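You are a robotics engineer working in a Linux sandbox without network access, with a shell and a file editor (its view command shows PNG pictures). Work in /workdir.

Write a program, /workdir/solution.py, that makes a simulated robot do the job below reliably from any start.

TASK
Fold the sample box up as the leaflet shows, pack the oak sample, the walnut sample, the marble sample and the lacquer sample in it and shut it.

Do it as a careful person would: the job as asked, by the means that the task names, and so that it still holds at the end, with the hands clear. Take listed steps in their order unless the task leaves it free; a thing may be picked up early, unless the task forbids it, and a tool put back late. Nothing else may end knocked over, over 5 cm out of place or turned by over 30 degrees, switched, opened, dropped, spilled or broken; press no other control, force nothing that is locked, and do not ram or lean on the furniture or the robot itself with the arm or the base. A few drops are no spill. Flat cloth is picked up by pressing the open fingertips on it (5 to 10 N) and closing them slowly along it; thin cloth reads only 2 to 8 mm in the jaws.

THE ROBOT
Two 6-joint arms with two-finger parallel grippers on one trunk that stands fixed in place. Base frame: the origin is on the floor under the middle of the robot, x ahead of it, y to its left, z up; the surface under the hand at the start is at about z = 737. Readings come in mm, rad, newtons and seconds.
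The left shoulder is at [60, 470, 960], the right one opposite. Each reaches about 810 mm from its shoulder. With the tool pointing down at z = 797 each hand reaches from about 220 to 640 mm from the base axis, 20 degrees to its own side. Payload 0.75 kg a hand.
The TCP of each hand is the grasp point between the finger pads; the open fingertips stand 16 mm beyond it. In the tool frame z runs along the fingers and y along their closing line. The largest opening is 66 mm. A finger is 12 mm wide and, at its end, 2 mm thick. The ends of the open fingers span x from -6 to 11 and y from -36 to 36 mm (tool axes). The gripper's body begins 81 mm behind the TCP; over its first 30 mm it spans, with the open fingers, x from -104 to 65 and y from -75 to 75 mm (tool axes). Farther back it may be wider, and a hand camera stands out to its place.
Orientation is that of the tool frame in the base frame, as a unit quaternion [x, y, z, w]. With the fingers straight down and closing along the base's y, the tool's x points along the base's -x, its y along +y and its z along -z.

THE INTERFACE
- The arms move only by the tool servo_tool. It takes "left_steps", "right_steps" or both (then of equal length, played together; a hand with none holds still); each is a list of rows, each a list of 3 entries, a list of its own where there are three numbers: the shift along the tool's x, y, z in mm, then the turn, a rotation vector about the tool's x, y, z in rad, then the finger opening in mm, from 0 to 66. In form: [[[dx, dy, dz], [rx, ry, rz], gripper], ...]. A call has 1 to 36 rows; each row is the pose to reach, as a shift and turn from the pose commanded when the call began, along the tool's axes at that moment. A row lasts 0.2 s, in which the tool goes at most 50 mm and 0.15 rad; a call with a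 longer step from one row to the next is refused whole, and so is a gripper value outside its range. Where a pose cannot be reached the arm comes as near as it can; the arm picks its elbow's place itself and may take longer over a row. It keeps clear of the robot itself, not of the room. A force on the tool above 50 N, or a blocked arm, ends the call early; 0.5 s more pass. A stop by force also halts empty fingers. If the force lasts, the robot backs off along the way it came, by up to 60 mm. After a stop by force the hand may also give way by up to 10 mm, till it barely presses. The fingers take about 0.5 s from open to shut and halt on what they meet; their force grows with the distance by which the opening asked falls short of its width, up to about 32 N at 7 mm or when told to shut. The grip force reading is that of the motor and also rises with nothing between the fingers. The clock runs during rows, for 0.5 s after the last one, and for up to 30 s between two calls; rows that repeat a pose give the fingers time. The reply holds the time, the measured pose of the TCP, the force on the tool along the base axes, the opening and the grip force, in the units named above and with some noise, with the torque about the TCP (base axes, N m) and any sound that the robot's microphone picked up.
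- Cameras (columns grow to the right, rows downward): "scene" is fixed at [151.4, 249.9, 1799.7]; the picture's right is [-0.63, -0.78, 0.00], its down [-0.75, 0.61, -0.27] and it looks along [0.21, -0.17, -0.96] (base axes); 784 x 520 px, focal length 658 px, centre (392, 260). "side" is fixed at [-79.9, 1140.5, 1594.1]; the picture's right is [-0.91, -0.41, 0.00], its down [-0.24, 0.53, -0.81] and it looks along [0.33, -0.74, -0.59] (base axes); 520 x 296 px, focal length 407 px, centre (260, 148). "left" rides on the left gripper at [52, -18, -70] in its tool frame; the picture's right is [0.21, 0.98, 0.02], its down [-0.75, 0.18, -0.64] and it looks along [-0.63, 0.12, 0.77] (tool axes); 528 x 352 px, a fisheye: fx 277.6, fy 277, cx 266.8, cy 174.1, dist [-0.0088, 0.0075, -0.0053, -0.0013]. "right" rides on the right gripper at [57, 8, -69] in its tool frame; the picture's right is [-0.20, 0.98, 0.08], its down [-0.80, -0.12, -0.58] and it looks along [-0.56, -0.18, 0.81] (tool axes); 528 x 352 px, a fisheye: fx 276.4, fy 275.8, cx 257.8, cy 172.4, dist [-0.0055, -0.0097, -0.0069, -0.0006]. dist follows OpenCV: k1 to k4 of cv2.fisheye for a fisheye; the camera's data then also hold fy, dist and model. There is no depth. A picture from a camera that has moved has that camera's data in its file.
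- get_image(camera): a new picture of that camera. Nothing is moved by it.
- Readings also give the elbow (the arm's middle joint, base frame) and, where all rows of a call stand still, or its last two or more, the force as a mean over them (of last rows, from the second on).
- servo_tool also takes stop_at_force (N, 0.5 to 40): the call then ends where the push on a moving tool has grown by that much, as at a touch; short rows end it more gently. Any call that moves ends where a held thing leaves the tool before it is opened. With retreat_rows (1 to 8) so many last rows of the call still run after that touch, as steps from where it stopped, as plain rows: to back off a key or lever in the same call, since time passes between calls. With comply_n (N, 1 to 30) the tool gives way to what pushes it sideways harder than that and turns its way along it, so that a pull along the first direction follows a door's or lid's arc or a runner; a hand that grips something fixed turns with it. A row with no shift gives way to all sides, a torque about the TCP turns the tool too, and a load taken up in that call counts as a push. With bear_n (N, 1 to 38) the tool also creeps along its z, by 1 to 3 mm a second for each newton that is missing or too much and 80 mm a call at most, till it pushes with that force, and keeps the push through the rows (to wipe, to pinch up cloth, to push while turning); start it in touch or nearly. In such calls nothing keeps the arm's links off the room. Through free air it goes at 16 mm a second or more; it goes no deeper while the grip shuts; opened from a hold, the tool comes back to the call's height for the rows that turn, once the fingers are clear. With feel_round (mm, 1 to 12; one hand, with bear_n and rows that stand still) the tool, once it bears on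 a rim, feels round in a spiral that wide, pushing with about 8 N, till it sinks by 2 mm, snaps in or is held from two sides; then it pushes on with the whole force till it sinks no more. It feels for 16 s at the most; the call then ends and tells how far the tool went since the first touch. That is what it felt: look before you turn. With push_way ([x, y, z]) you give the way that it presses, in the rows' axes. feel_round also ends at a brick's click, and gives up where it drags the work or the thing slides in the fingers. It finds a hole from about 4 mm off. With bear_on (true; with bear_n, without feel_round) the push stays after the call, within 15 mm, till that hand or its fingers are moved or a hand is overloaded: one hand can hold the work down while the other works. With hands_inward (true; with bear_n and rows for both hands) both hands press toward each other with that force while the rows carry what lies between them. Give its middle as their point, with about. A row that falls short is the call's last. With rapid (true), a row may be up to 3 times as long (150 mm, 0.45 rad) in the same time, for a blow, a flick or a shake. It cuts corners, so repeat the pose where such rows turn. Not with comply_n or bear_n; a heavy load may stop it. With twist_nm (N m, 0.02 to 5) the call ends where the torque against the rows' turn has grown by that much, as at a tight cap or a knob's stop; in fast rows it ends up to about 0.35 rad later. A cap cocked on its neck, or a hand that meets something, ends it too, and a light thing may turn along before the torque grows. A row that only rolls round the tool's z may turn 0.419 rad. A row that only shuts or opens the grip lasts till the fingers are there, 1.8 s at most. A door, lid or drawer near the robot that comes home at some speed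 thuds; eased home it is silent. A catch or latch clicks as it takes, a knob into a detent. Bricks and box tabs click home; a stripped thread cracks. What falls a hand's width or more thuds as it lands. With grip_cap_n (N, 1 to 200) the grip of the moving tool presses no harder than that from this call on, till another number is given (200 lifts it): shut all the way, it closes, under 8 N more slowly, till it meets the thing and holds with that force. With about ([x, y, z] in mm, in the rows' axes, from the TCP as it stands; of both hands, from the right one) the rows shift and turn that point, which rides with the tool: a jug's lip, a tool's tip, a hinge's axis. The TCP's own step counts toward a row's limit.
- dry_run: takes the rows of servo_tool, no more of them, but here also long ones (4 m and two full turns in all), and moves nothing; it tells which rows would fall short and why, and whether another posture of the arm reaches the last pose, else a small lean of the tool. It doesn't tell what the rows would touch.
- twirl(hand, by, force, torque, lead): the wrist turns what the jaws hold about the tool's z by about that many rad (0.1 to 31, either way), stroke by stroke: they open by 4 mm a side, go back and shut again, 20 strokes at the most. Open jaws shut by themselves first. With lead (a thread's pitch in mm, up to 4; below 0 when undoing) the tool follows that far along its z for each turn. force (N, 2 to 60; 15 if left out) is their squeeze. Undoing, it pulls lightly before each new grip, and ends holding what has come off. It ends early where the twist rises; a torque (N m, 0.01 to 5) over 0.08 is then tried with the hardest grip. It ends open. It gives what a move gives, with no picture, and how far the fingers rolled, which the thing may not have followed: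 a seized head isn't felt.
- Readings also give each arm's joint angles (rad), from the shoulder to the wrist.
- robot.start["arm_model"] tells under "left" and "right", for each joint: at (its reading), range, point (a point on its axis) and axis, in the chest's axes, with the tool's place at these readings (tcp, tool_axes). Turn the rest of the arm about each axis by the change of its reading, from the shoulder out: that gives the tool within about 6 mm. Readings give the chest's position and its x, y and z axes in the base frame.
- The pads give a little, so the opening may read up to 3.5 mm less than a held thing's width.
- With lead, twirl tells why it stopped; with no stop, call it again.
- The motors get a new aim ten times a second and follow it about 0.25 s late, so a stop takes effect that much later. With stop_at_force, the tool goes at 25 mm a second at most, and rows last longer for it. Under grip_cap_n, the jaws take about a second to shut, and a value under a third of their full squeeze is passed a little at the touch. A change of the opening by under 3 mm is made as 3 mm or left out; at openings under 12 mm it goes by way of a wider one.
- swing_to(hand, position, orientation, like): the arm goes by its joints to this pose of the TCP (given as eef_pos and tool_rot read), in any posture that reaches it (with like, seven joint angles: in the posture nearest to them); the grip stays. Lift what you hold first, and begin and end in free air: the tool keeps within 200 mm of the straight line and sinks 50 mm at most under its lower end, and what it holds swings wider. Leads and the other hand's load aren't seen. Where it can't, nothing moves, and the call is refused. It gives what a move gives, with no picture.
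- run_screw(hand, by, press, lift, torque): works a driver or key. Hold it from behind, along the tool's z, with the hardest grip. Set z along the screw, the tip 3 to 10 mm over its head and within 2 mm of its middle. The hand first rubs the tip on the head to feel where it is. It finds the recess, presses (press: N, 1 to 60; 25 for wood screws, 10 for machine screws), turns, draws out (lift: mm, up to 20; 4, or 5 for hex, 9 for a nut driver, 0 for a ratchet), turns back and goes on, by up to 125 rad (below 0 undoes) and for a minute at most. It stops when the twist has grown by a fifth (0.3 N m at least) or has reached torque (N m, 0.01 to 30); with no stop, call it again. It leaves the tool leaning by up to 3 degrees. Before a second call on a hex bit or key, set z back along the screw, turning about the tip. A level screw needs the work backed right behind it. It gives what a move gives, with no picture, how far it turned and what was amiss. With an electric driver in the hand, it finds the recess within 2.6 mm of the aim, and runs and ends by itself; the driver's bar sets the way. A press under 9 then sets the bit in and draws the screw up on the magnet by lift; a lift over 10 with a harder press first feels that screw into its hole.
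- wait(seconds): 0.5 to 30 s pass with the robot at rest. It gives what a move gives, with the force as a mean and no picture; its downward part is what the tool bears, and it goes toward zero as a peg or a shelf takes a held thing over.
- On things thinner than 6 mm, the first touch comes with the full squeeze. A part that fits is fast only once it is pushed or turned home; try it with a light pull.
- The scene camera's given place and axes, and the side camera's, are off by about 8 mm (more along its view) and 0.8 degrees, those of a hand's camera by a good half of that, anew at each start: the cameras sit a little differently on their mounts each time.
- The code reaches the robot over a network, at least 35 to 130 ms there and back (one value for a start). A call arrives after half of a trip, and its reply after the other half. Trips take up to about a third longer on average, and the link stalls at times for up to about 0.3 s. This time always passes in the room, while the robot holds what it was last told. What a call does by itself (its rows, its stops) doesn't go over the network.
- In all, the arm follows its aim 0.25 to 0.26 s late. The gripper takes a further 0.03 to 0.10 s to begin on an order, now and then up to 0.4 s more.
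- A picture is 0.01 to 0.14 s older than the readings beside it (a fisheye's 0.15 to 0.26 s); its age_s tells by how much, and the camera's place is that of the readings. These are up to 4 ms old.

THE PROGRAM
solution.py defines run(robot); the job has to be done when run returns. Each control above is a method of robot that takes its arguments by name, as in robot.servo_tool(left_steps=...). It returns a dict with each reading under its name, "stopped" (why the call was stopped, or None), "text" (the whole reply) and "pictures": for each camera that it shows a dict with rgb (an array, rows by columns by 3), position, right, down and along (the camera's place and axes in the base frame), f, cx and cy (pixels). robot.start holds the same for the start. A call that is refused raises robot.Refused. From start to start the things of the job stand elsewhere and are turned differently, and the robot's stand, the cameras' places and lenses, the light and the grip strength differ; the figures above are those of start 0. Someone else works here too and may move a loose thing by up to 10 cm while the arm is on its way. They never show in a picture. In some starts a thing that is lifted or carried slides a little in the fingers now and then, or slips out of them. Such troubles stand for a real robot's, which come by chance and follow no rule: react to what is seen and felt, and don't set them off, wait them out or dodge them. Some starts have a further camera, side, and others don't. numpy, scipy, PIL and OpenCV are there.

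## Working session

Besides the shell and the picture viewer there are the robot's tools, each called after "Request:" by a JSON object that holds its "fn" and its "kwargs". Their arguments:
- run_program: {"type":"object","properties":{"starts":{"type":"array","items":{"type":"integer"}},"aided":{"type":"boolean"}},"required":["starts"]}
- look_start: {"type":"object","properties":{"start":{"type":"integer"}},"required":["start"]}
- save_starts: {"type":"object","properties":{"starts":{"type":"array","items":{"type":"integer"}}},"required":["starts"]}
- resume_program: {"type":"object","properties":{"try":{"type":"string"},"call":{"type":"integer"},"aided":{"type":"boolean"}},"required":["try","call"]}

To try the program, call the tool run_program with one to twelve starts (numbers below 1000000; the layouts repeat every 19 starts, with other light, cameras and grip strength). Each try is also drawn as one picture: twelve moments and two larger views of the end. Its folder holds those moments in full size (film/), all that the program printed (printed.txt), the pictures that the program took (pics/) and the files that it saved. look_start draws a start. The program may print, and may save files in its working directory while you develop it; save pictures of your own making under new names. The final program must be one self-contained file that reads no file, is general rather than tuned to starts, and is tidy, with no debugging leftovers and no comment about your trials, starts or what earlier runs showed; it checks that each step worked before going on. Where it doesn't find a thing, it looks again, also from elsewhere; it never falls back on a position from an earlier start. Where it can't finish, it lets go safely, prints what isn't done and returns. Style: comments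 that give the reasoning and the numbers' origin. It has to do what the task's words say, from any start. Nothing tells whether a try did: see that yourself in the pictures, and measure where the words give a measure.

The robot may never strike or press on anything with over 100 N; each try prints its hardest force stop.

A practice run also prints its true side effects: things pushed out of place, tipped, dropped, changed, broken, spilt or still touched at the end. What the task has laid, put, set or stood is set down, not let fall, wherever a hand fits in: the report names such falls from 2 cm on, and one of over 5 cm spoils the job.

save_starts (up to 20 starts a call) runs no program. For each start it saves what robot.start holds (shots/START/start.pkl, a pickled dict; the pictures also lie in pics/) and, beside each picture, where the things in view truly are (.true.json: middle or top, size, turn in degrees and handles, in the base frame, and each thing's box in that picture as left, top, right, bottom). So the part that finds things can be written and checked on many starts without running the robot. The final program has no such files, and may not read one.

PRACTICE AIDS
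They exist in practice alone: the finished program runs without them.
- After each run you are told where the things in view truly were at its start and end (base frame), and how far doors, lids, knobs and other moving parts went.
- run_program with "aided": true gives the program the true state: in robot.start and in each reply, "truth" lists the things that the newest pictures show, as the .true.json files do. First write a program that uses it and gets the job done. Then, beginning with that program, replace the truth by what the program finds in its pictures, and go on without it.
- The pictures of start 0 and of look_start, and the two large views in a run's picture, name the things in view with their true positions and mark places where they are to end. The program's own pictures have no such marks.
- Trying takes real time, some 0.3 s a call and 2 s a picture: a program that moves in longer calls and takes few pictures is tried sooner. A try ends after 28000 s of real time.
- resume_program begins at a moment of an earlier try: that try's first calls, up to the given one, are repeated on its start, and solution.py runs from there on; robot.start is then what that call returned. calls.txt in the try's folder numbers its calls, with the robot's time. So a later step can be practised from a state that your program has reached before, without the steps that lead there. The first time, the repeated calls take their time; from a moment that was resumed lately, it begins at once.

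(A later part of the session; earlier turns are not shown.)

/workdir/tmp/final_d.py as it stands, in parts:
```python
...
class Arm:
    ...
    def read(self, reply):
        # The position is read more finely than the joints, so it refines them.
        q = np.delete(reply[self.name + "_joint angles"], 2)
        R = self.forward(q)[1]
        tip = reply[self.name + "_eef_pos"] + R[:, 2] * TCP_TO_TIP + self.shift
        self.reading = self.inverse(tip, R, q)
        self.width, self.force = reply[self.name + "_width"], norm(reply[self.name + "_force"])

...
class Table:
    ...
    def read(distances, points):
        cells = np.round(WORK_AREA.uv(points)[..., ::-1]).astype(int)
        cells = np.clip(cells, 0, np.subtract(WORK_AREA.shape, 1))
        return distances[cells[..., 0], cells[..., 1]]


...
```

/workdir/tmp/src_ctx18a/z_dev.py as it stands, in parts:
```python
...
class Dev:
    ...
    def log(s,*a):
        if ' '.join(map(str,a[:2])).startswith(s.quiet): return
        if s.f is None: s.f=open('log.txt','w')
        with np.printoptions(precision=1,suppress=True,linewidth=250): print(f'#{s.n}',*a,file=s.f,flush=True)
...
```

```bash
cd /workdir && python3 - <<'EOF'
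import glob,re
for panel in ('inner wall','right side'):
  print(panel)
  for d in sorted(glob.glob('runs/13[68]_*')):
    L=open(d+'/log.txt').read()
    for m in re.finditer('plan lift the '+panel+r'(.*?)look [^\n]*',L,re.S):
        t=re.findall(r'tipped (\S+) (G\d+).*? (w\S+) (F\d+) err \S+ ?([^\n]*)',m.group(0))
        print(d[14:],' | '.join(' '.join(x) for x in t[-3:]))
EOF
```

```text
inner wall
2010 -2.4 G8 w52.5 F22  | 18.0 G8 w51.6 F21 WT=11 IW=11 | 38.0 G8 w50.7 F25 WT=27 IW=16
2011 -2.6 G7 w55.4 F30  | 18.0 G8 w54.1 F32 WT=12 IW=12 | 38.0 G7 w52.0 F35 WT=14 IW=33
2012 -2.3 G8 w56.2 F33  | 18.0 G8 w55.1 F35 WT=12 IW=12 | 38.0 G8 w52.6 F38 IW=37
2013 -2.3 G8 w54.0 F26  | 18.0 G6 w53.2 F27 WT=12 IW=11 | 38.0 G6 w51.6 F31 WT=19 IW=26
2014 -2.4 G8 w54.0 F24  | 18.0 G6 w53.1 F24 WT=12 IW=11 | 38.0 G6 w51.6 F29 WT=19 IW=26
2015 -2.3 G8 w54.8 F25  | 18.0 G8 w53.6 F27 WT=12 IW=12 | 38.0 G8 w52.2 F31 WT=19 IW=28
2016 -2.3 G8 w54.1 F27  | 18.0 G6 w53.2 F26 WT=12 IW=11 | 38.0 G6 w51.9 F28 WT=23 IW=21
2019 -2.5 G9 w56.7 F25  | 18.0 G8 w55.3 F28 WT=12 IW=12 | 38.0 G8 w53.5 F28 WT=25 IW=22
2024 -2.5 G7 w54.0 F30  | 18.0 G8 w53.1 F29 WT=11 IW=11 | 38.0 G8 w51.3 F34 WT=16 IW=30
2026 -2.5 G9 w56.0 F22  | 18.0 G6 w55.2 F23 WT=12 IW=12 | 38.0 G9 w53.2 F25 WT=31 IW=15 LFE=114
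2026 2.0 G7 w54.0 F23 WT=14 | 18.0 G16 w52.8 F39 WT=24 IW=7 | 38.0 G10 w51.2 F33 WT=39 IW=14 LFE=110
2000 -2.5 G8 w50.8 F21  | 18.0 G7 w50.0 F24 WT=10 IW=11 | 38.0 G7 w49.0 F26 WT=16 IW=26
2007 -2.5 G10 w56.2 F25  | 18.0 G6 w54.7 F26 WT=12 IW=12 | 38.0 G6 w52.1 F27 WT=31 IW=15 LFE=111
3007 -2.5 G9 w56.4 F31  | 18.0 G8 w55.2 F33 WT=13 IW=13 | 38.0 G8 w52.8 F34 WT=16 IW=34
3012 -2.5 G7 w53.2 F30  | 18.0 G8 w52.2 F30 WT=11 IW=11 | 38.0 G8 w50.6 F34 WT=14 IW=30
3012 2.0 G8 w53.9 F29 IW=15 | 18.0 G15 w52.2 F41 WT=5 IW=30 | 38.0 G12 w49.0 F28 WT=9 IW=49
3014 -2.5 G10 w52.6 F21  | 18.0 G7 w51.8 F22 WT=11 IW=11 | 38.0 G8 w49.0 F23 WT=26 IW=16 LS=82 LFE=104
right side
2010 2.0 G8 w60.9 F20 RS=5 | 18.0 G14 w59.1 F42 RS=25 | 38.0 G10 w55.5 F27 RS=50
2011 2.0 G8 w60.2 F21 RS=6 | 18.0 G0 w37.1 F35 RS=0 | 38.0 G0 w34.7 F26 
2011 2.0 G7 w60.2 F20 RS=6 | 18.0 G12 w58.8 F40 RS=25 | 38.0 G9 w51.3 F21 RS=46
2012 2.0 G8 w61.9 F24 RS=6 | 18.0 G15 w60.1 F40 RS=26 | 38.0 G11 w56.2 F23 RS=52
2013 2.0 G6 w59.7 F22 RS=5 | 18.0 G14 w58.1 F39 RS=25 | 38.0 G12 w54.5 F28 RS=50
2014 2.0 G8 w57.8 F22 RS=4 | 18.0 G15 w56.2 F41 RS=23 | 38.0 G11 w53.2 F22 RS=48
2015 2.0 G8 w57.4 F22 RS=5 | 18.0 G16 w55.9 F35 RS=24 | 38.0 G11 w52.9 F24 RS=49
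2016 2.0 G6 w60.9 F22 RS=5 | 18.0 G16 w59.2 F42 RS=25 | 38.0 G12 w55.4 F23 RS=51
2019 2.0 G9 w58.1 F20 RS=5 | 18.0 G14 w56.7 F41 RS=24 | 38.0 G12 w53.5 F28 RS=49
2024 2.0 G8 w60.0 F21 RS=5 | 18.0 G15 w58.3 F42 RS=25 | 38.0 G11 w55.0 F23 RS=49
2026 2.0 G7 w63.2 F20 RS=6 | 18.0 G16 w61.2 F40 RS=26 | 38.0 G11 w56.8 F25 RS=52
2000 2.0 G7 w61.2 F20 RS=5 | 18.0 G15 w59.4 F35 RS=25 | 38.0 G12 w55.8 F25 RS=50
2007 2.0 G7 w58.1 F22 RS=5 | 18.0 G15 w56.6 F44 RS=24 | 38.0 G7 w46.0 F21 RS=40
3007 2.0 G9 w58.1 F21 RS=5 | 18.0 G12 w56.4 F41 RS=24 | 38.0 G10 w53.3 F26 RS=49
3012 2.0 G6 w57.8 F21 RS=5 | 18.0 G15 w56.3 F37 RS=24 | 38.0 G12 w53.5 F27 RS=48
3014 2.0 G7 w63.0 F20 RS=5 | 18.0 G13 w61.2 F41 RS=26 | 38.0 G11 w56.9 F27 RS=53
```

```bash
cd /workdir && sed -n 1,175p src/e_fold.py
```

```text
# ---------------------------------------------------------------- folding

# A crease bends elastically by 14 degrees and yields beyond. Held for some seconds,
# it comes to rest at 0.6 of the farthest angle that it was bent to.
KEPT, SET_TIME = 0.6, 14
LEANS = (0, 10, -10, 20, -20, 30, -30)


def check(bench, panel, low, high):
    if not low <= bench.blank.angle[panel] <= high:
        bench.unsure[panel] = high + 25
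        raise Setback(f"the {panel} stands at {bench.blank.angle[panel]:.0f} degrees")


def overbend(bench, panel, rest):
    """How far to bend a crease for it to rest at an angle; farther if it fell short before."""
    short = rest - bench.blank.angle[panel]
    return (rest + (min(short, 8) if short < 25 else 0)) / KEPT


def pry(bench, arm, panel, length, places, height):
    """Raise a flat panel's edge, `length` beyond its crease, so that a finger gets under it.

    One fingertip presses on the card short of the crease and the other draws the edge
    toward it; then the hand tips over with the edge. The sides mostly need a firm grip.
    That can make the inner tip slide, so every third try is with a light one.
    """
    blank, rig = bench.blank, bench.rig
    _, outward, crease, _ = PANELS[panel]
    if blank.height(panel) > height:
        return

    def at(z, tilt, width, along, lean, flip):
        point = level(outward) * (crease + length + spare - OPEN) + level(outward + 90) * along
        return blank.touch(point + UP * z, outward, lean, tilt, flip, width, -1)

    def make(*option):
        return [at(*pose, *option) for pose in ((18, -7, OPEN), *[(2, tilt, 54) for tilt in (2, 15, 28, 42)])]

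    def tip(finger):
        return arm.pose.p + finger * way.option[2] * arm.pose.R[:, 1] * arm.width / 2

    def feel(z, tilt, finger):
        rig.move(arm, [at(z, tilt, OPEN, *way.option)], turn=0.05, dwell=1)
        return tip(finger)[2]

    spare = 6  # between the edge and the outer fingertip
    way = bench.alone(f"lift the {panel}", rig.ways(
        arm, make, product(places, range(-30, 31, 5), FLIPS),
        lambda along, lean, flip: 0.05 * abs(along) + 0.6 * abs(lean),
        sample_balls(bench.samples.values()) + [0, 0, 0, 5]))
    bench.reach(way, UP * 60)
    bench.expect({panel: 25})
    for _ in range(3):  # feel for the table with the outer tip and for the card with the inner
        arm.push = -21 * UP
        drop = -feel(8, -7, 1) + feel(CARD, 1, -1)
        DEV.state(bench, f"drop {drop:.1f}", arm)  # DEV
        if drop > 0.9:
            break
        bench.leave(arm, UP * 10)  # both stood on the card
        spare += 3
        rig.move(arm, [at(18, -7, OPEN, *way.option)])

    def jaws(tilt, width=41):
        # The hand follows the inner tip where that has slid, or it would drag the blank.
        pose = at(CARD, tilt, min(arm.width, 59) - max(tilt, 0) / 14, *way.option)
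        return opened(shifted(pose, (tip(-1) - inner) * [1, 1, 0]), width)

    def squeeze(pose, turn=0.03, dwell=0, grip=9):
        rig.move(arm, [pose], turn=turn, dwell=dwell, grip_cap_n=grip)
        DEV.state(bench, f"tipped {np.degrees(np.arcsin(way.option[2] * pose.R[2, 1])):.1f} G{DEV.force.get(arm.name + '_grip', 0):.0f}", arm)  # DEV

    # The jaws shut with the outer tip just off the table, which may end short of it.
    # Then that tip goes right down, to have all of the edge's height to hold on to.
    tilt = -np.degrees(((drop if drop < 4.5 else CARD) - 1) / OPEN)
    rig.move(arm, [at(CARD, tilt, OPEN, *way.option)], turn=0.03)
    inner, outer, away = tip(-1), tip(1), level(outward + blank.yaw)
    squeeze(jaws(tilt), dwell=5)
    if (outer - tip(1)) @ away < 2:  # it still sticks to the table
        squeeze(jaws(tilt + 0.9), dwell=3)
    lowest, low, shut = jaws(tilt - 2, arm.width - 1), jaws(tilt - 1, arm.width - 1), jaws(tilt - 0.8)
    squeeze(lowest, dwell=1)
    # A joint that hardly moves at first would stay stuck, so all are set on their way now.
    arm.heading = np.sign(arm.inverse(*jaws(15)[:2], arm.goal_q) - arm.goal_q)
    # An arm that draws in as it tips loses 6 N of its push to the friction in its joints.
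    arm.push = -(21 + 6 * ((inner - arm.shoulder) @ away > 0)) * UP - 4 * away
    squeeze(low, dwell=1)
    squeeze(shut, dwell=4)
    if (bench.setbacks + (panel in SIDES)) % 3:
        squeeze(jaws(2))
        arm.push = arm.push - 4 * away
        for tilt, turn, grip in ((18, 0.015, 16), (38, 0.03, 12)):
            rig.bear_down(arm, 2 * grip + 2)
            squeeze(jaws(tilt), turn, grip=grip)
    else:
        squeeze(jaws(18), turn=0.05)
        squeeze(jaws(38), turn=0.07)
    rig.wait(5)
    # The jaws open about the inner tip, which presses less, lest they drive it into the table.
    arm.push, held = -10 * UP, arm.pose
    rig.move(arm, [opened(shifted(held, UP + way.option[2] * held.R[:, 1] * more / 2), held.width + more)
                   for more in (0, 0, 4, 8, 12)], dwell=1, grip_cap_n=200)
    bench.leave(arm, UP * 55 + away * 8)
    bench.look(arm, level(outward)[1] * crease)
    if blank.height(panel) <= height:
        raise Setback(f"the {panel} did not come up")


def fold_side(bench, side):
    """Leaflet, step 2: a finger pushes a side wall up and over."""
    blank, rig, arm = bench.blank, bench.rig, bench.rig.left
    _, outward, crease, _ = PANELS[side]
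    pry(bench, arm, side, 48, (0, 30, -30, 60, -60), 16)
    start = np.clip(blank.angle[side] - 20, 7, 60)
    over = np.linspace(92, 138, 5)  # from about 130 on, its ears wedge on the flat walls

    def make(y, lean, first_tilt, flip):
        def at(angle, r, tilt, less=(0, 0)):
            out, z = r * cos_sin(angle) + CARD / 2 * cos_sin(angle - 90) + (crease, CARD / 2) - less
            return blank.touch(level(outward) * out + (0, y, z), outward, lean, tilt, flip, 60, 1)

        # Up to upright the edge rides on the pad, 11 mm above its tip; then the tip pushes.
        return [at(start, 53, first_tilt),
                *[at(max(angle, start + 10), 48, first_tilt, (4, 11)) for angle in (19, 35, 50, 65, 80)],
                *[at(angle, 37, 0) for angle in over]]

    if not 71 < blank.angle[side] < 100:
        ways = rig.ways(arm, make, product((25, 45, 65), LEANS, (-8, 0), FLIPS),
                        lambda y, lean, tilt, flip: 0.1 * y + 0.15 * abs(lean) + tilt,
                        sample_balls(bench.samples.values()))
        # The wall comes far over the floor, so the holding fingers stand off the middle.
        ways = [way._replace(balls=np.vstack([way.balls, blank.folded({side: 125}).balls()])) for way in ways]
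        way = bench.held(f"fold the {side}", ways, on_card(-40, -60, -105, x=-14 * level(outward)[0]), [0])
        bench.reach(way, UP * 60)
        bench.expect({side: 79})
        inward = -level(outward + blank.yaw)
        arm.push = 2 * inward
        rig.move(arm, way.poses[1:7], step=5)
        arm.push = 3 * inward - 4 * UP
        rig.move(arm, way.poses[7:], step=5)
        rig.insist(arm, tipped(outward + blank.yaw, -over[-1])[:, 2])
        DEV.state(bench, "over", arm)  # DEV
        rig.wait(SET_TIME)
        arm.push = np.zeros(3)
        # On the way back the inner finger frees the wall, should its ears have wedged.
        astride = shifted(way.poses[7], -21 * inward - 9 * UP)
        rig.move(arm, way.poses[-2:6:-1] + [astride, opened(shifted(astride, -17 * inward), 36)],
                 step=8, dwell=1, touching=True)
        bench.leave(arm, UP * 45)
        bench.look(arm, 0)
    check(bench, side, 71, 100)


def fold_ear(bench, ear):
    """Leaflet, step 3: jaws that do not quite grip turn an ear in about its crease."""
    blank, rig = bench.blank, bench.rig
    side = PANELS[ear].parent
    back = PANELS[ear].outward > 0
    # A back ear that is short of square jams the back wall; the front wall pushes its own in.
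    arm, rest, least = (rig.left, 93, 87) if back else (rig.right, 86, 76)
    edge = (level(PANELS[side].outward) * 137.5 + level(PANELS[ear].outward) * 118)[:2]
    over = overbend(bench, ear, rest)

    def make(lean, flip):
        def at(angle, lead, width, side_at=blank.angle[side]):
            def pinch(angles):
                return blank.folded(angles).pinch(ear, edge, PANELS[side].outward, 0, flip, width)

            top = pinch({ear: angle, side: side_at}).p
            R = tipped(bearing(arm.shoulder - top), lean) @ pinch({ear: angle + lead, side: 90}).R
            return Pose(top + 13 * R[:, 2], R, width)

        # The side is first pulled out a little, or the ear would catch on the flat wall's edge.
```

```bash
cd /workdir && cat dev/x18b.py; echo ------; cat src/z_dev.py; echo -----; cat dev/mk.py
```

```text
def truebox(b):
    b.rig.call('get_image',camera='scene') if 'sample box' not in DEV.fresh else 0
    t=DEV.truth['sample box']; return Blank([*t['centre'][:2],b.blank.place[2]],t['yaw'])
def xpry(bench,P,L,sched,seat=0,yaw=0,spare=6,panel='left side',length=48,along=0,t0=-1):
    blank,rig=bench.blank,bench.rig; arm=rig.left
    _, outward, crease, _ = PANELS[panel]
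    def at(z, tilt, width, along, lean, flip):
        point = level(outward) * (crease + length + spare - OPEN) + level(outward + 90) * along
        return blank.touch(point + UP * z + level(outward)*(OPEN*(1-np.cos(np.radians(yaw)))+6*np.sin(np.radians(abs(yaw)))), outward+yaw, lean, tilt, flip, width, -1)
    def make(*option): return [at(*pose, *option) for pose in ((18, -7, OPEN), *[(2, tilt, 54) for tilt in (2, 15, 28, 42)])]
    def tip(finger): return arm.pose.p + finger * way.option[2] * arm.pose.R[:, 1] * arm.width / 2
    def feel(z, tilt, finger):
        rig.move(arm, [at(z, tilt, OPEN, *way.option)], turn=0.05, dwell=1); return tip(finger)[2]
    way = bench.alone(f"press the {panel}", rig.ways(arm, make, product((along,), range(-30, 31, 5), FLIPS), lambda along, lean, flip: 0.6 * abs(lean)))
    bench.reach(way, UP * 60); bench.expect({panel: 0})
    for _ in range(3):
        arm.push = -21 * UP
        drop = -feel(8, -7, 1) + feel(CARD, 1, -1)
        if drop > 0.9: break
        bench.leave(arm, UP * 10); spare += 3; rig.move(arm, [at(18, -7, OPEN, *way.option)])
    def jaws(tilt, width=41):
        pose = at(CARD, tilt, min(arm.width, 59) - max(tilt, 0) / 14, *way.option)
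        return opened(shifted(pose, (tip(-1) - inner) * [1, 1, 0]), width)
    out=[]
    def note(tag):
        a=DEV.fresh.get(panel,{}).get('now',np.nan)
        out.append(f"{tag}:{a:.1f}/z{tip(1)[2]-tip(-1)[2]+3:.1f} G{DEV.force.get('left_grip',0):.0f} w{arm.width:.1f} F{arm.force:.0f}"); return a
    def squeeze(pose, turn=0.03, dwell=0, grip=9): rig.move(arm, [pose], turn=turn, dwell=dwell, grip_cap_n=grip)
    tilt = -np.degrees(((drop if drop < 4.5 else CARD) - 1) / OPEN)
    rig.move(arm, [at(CARD, tilt, OPEN, *way.option)], turn=0.03)
    inner, outer, away = tip(-1), tip(1), level(outward + blank.yaw)
    squeeze(jaws(tilt), dwell=5)
    if (outer - tip(1)) @ away < 2: squeeze(jaws(tilt + 0.9), dwell=3)
    if seat:
        arm.push=-9*UP; rig.move(arm,[jaws(tilt,seat)],dwell=3,grip_cap_n=12); rig.move(arm,[jaws(tilt,seat)]); note('seat'); arm.push=-21*UP
    lowest, low, shut = jaws(tilt - 2, arm.width - 1), jaws(tilt - 1, arm.width - 1), jaws(tilt - 0.8)
    squeeze(lowest, dwell=1)
    arm.heading = np.sign(arm.inverse(*jaws(15)[:2], arm.goal_q) - arm.goal_q)
    arm.push = -21 * UP - min(L,4) * away
    squeeze(low, dwell=1); squeeze(shut, dwell=4); note('shut')
    squeeze(jaws(t0)); note('t0')
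    arm.push = arm.push - (L-min(L,4)) * away
    rig.bear_down(arm,P); note('bear')
    for t,G,*w in sched:
        squeeze(jaws(t,35),0.015,grip=G)
        if w: rig.wait(w[0]); squeeze(jaws(t,35),grip=G)
        if note(f'{t:.0f}')<1 and t>0: break
    DEV.log(f'P{P} L{L} seat{seat} yaw{yaw} drop{drop:.1f}',DEV.off(blank),'\n     ',' | '.join(out))
    arm.push, held = -10 * UP, arm.pose
    rig.move(arm, [opened(shifted(held, UP + way.option[2] * held.R[:, 1] * more / 2), held.width + more) for more in (0, 0, 4, 8, 12)], dwell=1, grip_cap_n=200)
    bench.leave(arm, UP * 55 + away * 8)
    bench.look(arm, 0); DEV.log('rest',DEV.truth[panel]['now'])
def run(robot):
    b=DEV.begin(Bench(robot))
    for a in EXP:
        try:
            slide_box(b,LEFT_PLACE,29); xpry(b,*a)
        except Setback as e: DEV.log('SETBACK',e); b.let_go(); b.look_again()
------
import pickle, time, zlib, base64, traceback
def freeze(o,top=False):
    if isinstance(o,Arm) and not top: return ('@arm',o.name)
    if isinstance(o,Rig): return ('@rig',[freeze(a.__dict__) for a in o.arms],{k:v for k,v in o.__dict__.items() if k not in('robot','arms','left','right')})
    if isinstance(o,View): return ('@obj','View',freeze({k:v for k,v in o.__dict__.items() if k in 'arm rgb focal centre fisheye p R robot_balls reading width on_tool'.split()}))
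    if isinstance(o,(Bench,Blank,Table)): return ('@obj',type(o).__name__,freeze({k:v for k,v in o.__dict__.items() if k!='sightings'}))
    if isinstance(o,Way): return None
    if hasattr(o,'_fields'): return ('@nt',type(o).__name__,[freeze(x) for x in o])
    if isinstance(o,dict): return {k:freeze(v) for k,v in o.items()}
    if isinstance(o,(list,tuple)): return type(o)(freeze(x) for x in o)
    if isinstance(o,np.ndarray): return o.astype(np.float16) if o.size>20000 and o.dtype==float else o.copy()
    return o
def thaw(o,C):
    if isinstance(o,tuple) and o and isinstance(o[0],str) and o[0][:1]=='@':
        if o[0]=='@arm': return getattr(C['rig'],o[1])
        if o[0]=='@nt': return globals()[o[1]](*thaw(o[2],C))
        if o[0]=='@rig':
            r=C['rig']=Rig.__new__(Rig); r.__dict__.update(o[2]); r.robot=C.get('robot'); r.arms=[Arm.__new__(Arm) for _ in o[1]]; r.left,r.right=r.arms
            for a,d in zip(r.arms,o[1]): a.__dict__.update(thaw(d,C))
            return r
        k=globals()[o[1]]; x=k.__new__(k); x.__dict__.update(thaw(o[2],C))
        if k is Bench: [a.__dict__.setdefault('drift',np.zeros(3)) for a in x.rig.arms]
        if k is Bench: x.sightings=[]; x.__dict__.setdefault('touches',[]); x.setbacks=0; x.__dict__.setdefault('last_unsure',{}); x.__dict__.setdefault('put_aside',set()); x.unsure=x.unsure if isinstance(x.unsure,dict) else {n:x.blank.angle[n]+25 for n in x.unsure}
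        return x
    if isinstance(o,dict): return {k:thaw(v,C) for k,v in o.items()}
    if isinstance(o,(list,tuple)): return type(o)(thaw(x,C) for x in o)
    if isinstance(o,np.ndarray) and o.dtype==np.float16: return o.astype(float)
    return o
def abbr(n): return dict(flap='FL',lid='L').get(n) or ''.join(w[0] for w in n.split()).upper()
class Dev:
    n=0; truth={}; f=None; t=0; STATE=None; first=0; last=99; cheat=False; k=0; match=None; quiet=('plan press','plan look','plan rest','plan take','plan fold','plan raise','plan swing')
    def log(s,*a):
        if ' '.join(map(str,a[:2])).startswith(s.quiet): return
        if s.f is None: s.f=open('log.txt','w')
        with np.printoptions(precision=1,suppress=True,linewidth=250): print(f'#{s.n}',*a,file=s.f,flush=True)
    def reply(s,control,r):
        s.n+=1; s.t=r.get('t',s.t); s.take(r); s.force={k:r.get(k+'_force',s.force.get(k)) for k in('left','right','left_grip','right_grip')}
        for l in r['text'].split('\n'):
            if l and not l.startswith(('t:','left_','right_','chest','left joints','right joints','taken','stops so far','every row')): s.log('!!',control,l[:160])
    def take(s,r):
        s.fresh={t['name'].replace('sample box ','').replace('lid ',''):dict(t,n=s.n) for t in r.get('truth',[])}; s.truth=dict(s.truth,**s.fresh)
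    def save(s,name,obj): open(name+'.pkz','wb').write(zlib.compress(pickle.dumps(obj),1))
    def slow(s,b,arm,poses,cams=(),**k):
        for i,p in enumerate(poses):
            b.rig.move(arm,[p],**k); s.state(b,f'{i} F{np.round(s.force[arm.name]).astype(int)}',arm)
            for c in cams: b.rig.call('get_image',camera=c)
    jf=None
    def moved(s,a,free):
        if s.jf is None: s.jf=open('joints.txt','w')
        print(s.n,a.side,int(free),int(a.command_known),*np.r_[a.goal_q,a.q,a.command+a.offset,a.heading,a.trim,a.push,a.lead(a.q,0)].round(5),file=s.jf,flush=True)
    def mark(s,b,i,name): s.save(name,(freeze(b),i,s.n,s.truth))
    force={}
    def begin(s,b):
        s.take(b.rig.robot.start)
        if s.STATE:
            st,s.first,s.n,s.truth=pickle.loads(zlib.decompress(base64.b64decode(s.STATE))); b=thaw(st,dict(robot=b.rig.robot))
        return b
    def step(s,b,i,what):
        if not s.first<=i<=s.last+1: return True
        s.save(f'state_{i}',(freeze(b),i,s.n,s.truth)); s.log('=====',i,what,f't={s.t:.0f}'); return i>s.last
    setbacks=0; patience=4
    def give_up(s,e):
        s.setbacks+='sample' not in str(e); return s.setbacks>=s.patience
    def off(s,k):
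        t=s.truth.get('sample box')
        if not t: return ''
        d=-k.to_box(vec(*t['centre'][:2],t['foot_top_z'][0]))
        return f"err {d[0]:.0f},{d[1]:.0f},{d[2]:.0f},{wrap(k.yaw-t['yaw']):.0f}".replace('-0','0')+(f" tilt{t['tilt']}" if t['tilt'] else '')
    said={}; pull=0; tips=False
    def angles(s,k=None):
        out=[]
        for n in PANELS:
            t=s.fresh.get(n,{}).get('now')
            if t is None: continue
            bad=k and abs(k.angle[n]-t)>3.5
            if abs(t-s.said.get(n,0))>1.9 or bad: s.said[n]=t; out.append(f"{abbr(n)}={t:.0f}"+(f"(est {k.angle[n]:.0f})" if bad else ''))
        return ' '.join(out)
    def state(s,b,tag,a):
        B=rot_z(b.blank.yaw); f=lambda v:','.join(str(round(x)) for x in v)
        s.log(' ',tag,f'lag {f((a.pose.p-a.goal.p)@B)} push {f(a.push@B)} w{a.width:.1f} F{a.force:.0f}',s.off(b.blank),s.angles(),*([b.blank.to_box(a.pose.p+k*a.pose.R[:,1]*a.width/2) for k in(1,-1)] if s.tips else []))
    def sample(s,name,x,old):
        t=s.truth.get(name+' sample'); s.log('  sample',name,x.p[:2],'moved',round(norm(x.p-old)),round(float(x.score),2),*(['err',x.p[:2]-t['centre'][:2],round(wrap(2*(x.yaw-t['yaw']))/2)] if t else []))
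    def before(s,b,views):
        s.fresh={k:t for k,t in s.truth.items() if t['n']>s.n-2*len(views)}
        s.save(f'look_{s.n:04d}',(freeze(b),freeze(views),s.truth,list(s.fresh)))
        if s.cheat:
            for n in PANELS:
                if 'now' in s.fresh.get(n,{}): b.blank.angle[n]=float(s.fresh[n]['now'])*(abs(s.fresh[n]['now'])>1)
            if 0<b.blank.angle['wall top']+b.blank.angle['inner wall']<50: b.blank.angle['inner wall']+=b.blank.angle['wall top']; b.blank.angle['wall top']=0
            b.unsure={}
    def after(s,k,share):
        est=' '.join(f"{abbr(n)}={k.angle[n]:.0f}" for n in PANELS if abs(k.angle[n]-s.said.get(n,0))>1.9)
        s.log('  look',f'{share:.2f}',k.place[:2].round(),round(k.yaw),s.off(k),s.angles(k) if s.truth else est)
        if not s.truth: s.said.update(k.angle)
DEV=Dev()
-----
"""mk.py [final] [extra.py|code|state_N.pkz] : build solution.py from src/*.py"""
import sys,glob,re,base64,pickle,zlib
final='final' in sys.argv
src=''.join(open(f).read() for f in sorted(glob.glob('/workdir/src/[a-y]_*.py')))
if final: src=''.join(l for l in src.splitlines(True) if not l.rstrip().endswith('# DEV'))
else:
    src+=open('/workdir/src/z_dev.py').read()
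    for a in sys.argv[1:]:
        if a.endswith('.pkz'): d=open(a,'rb').read(); src+=f'\nDEV.STATE={base64.b64encode(d)!r}\n'; print('resume at call',pickle.loads(zlib.decompress(d))[2])
        else: src+='\n'+(open(a).read() if a.endswith('.py') else a)+'\n'
open('/workdir/solution.py','w').write(src); compile(src,'solution.py','exec'); print(len(src.splitlines()),'lines')
```

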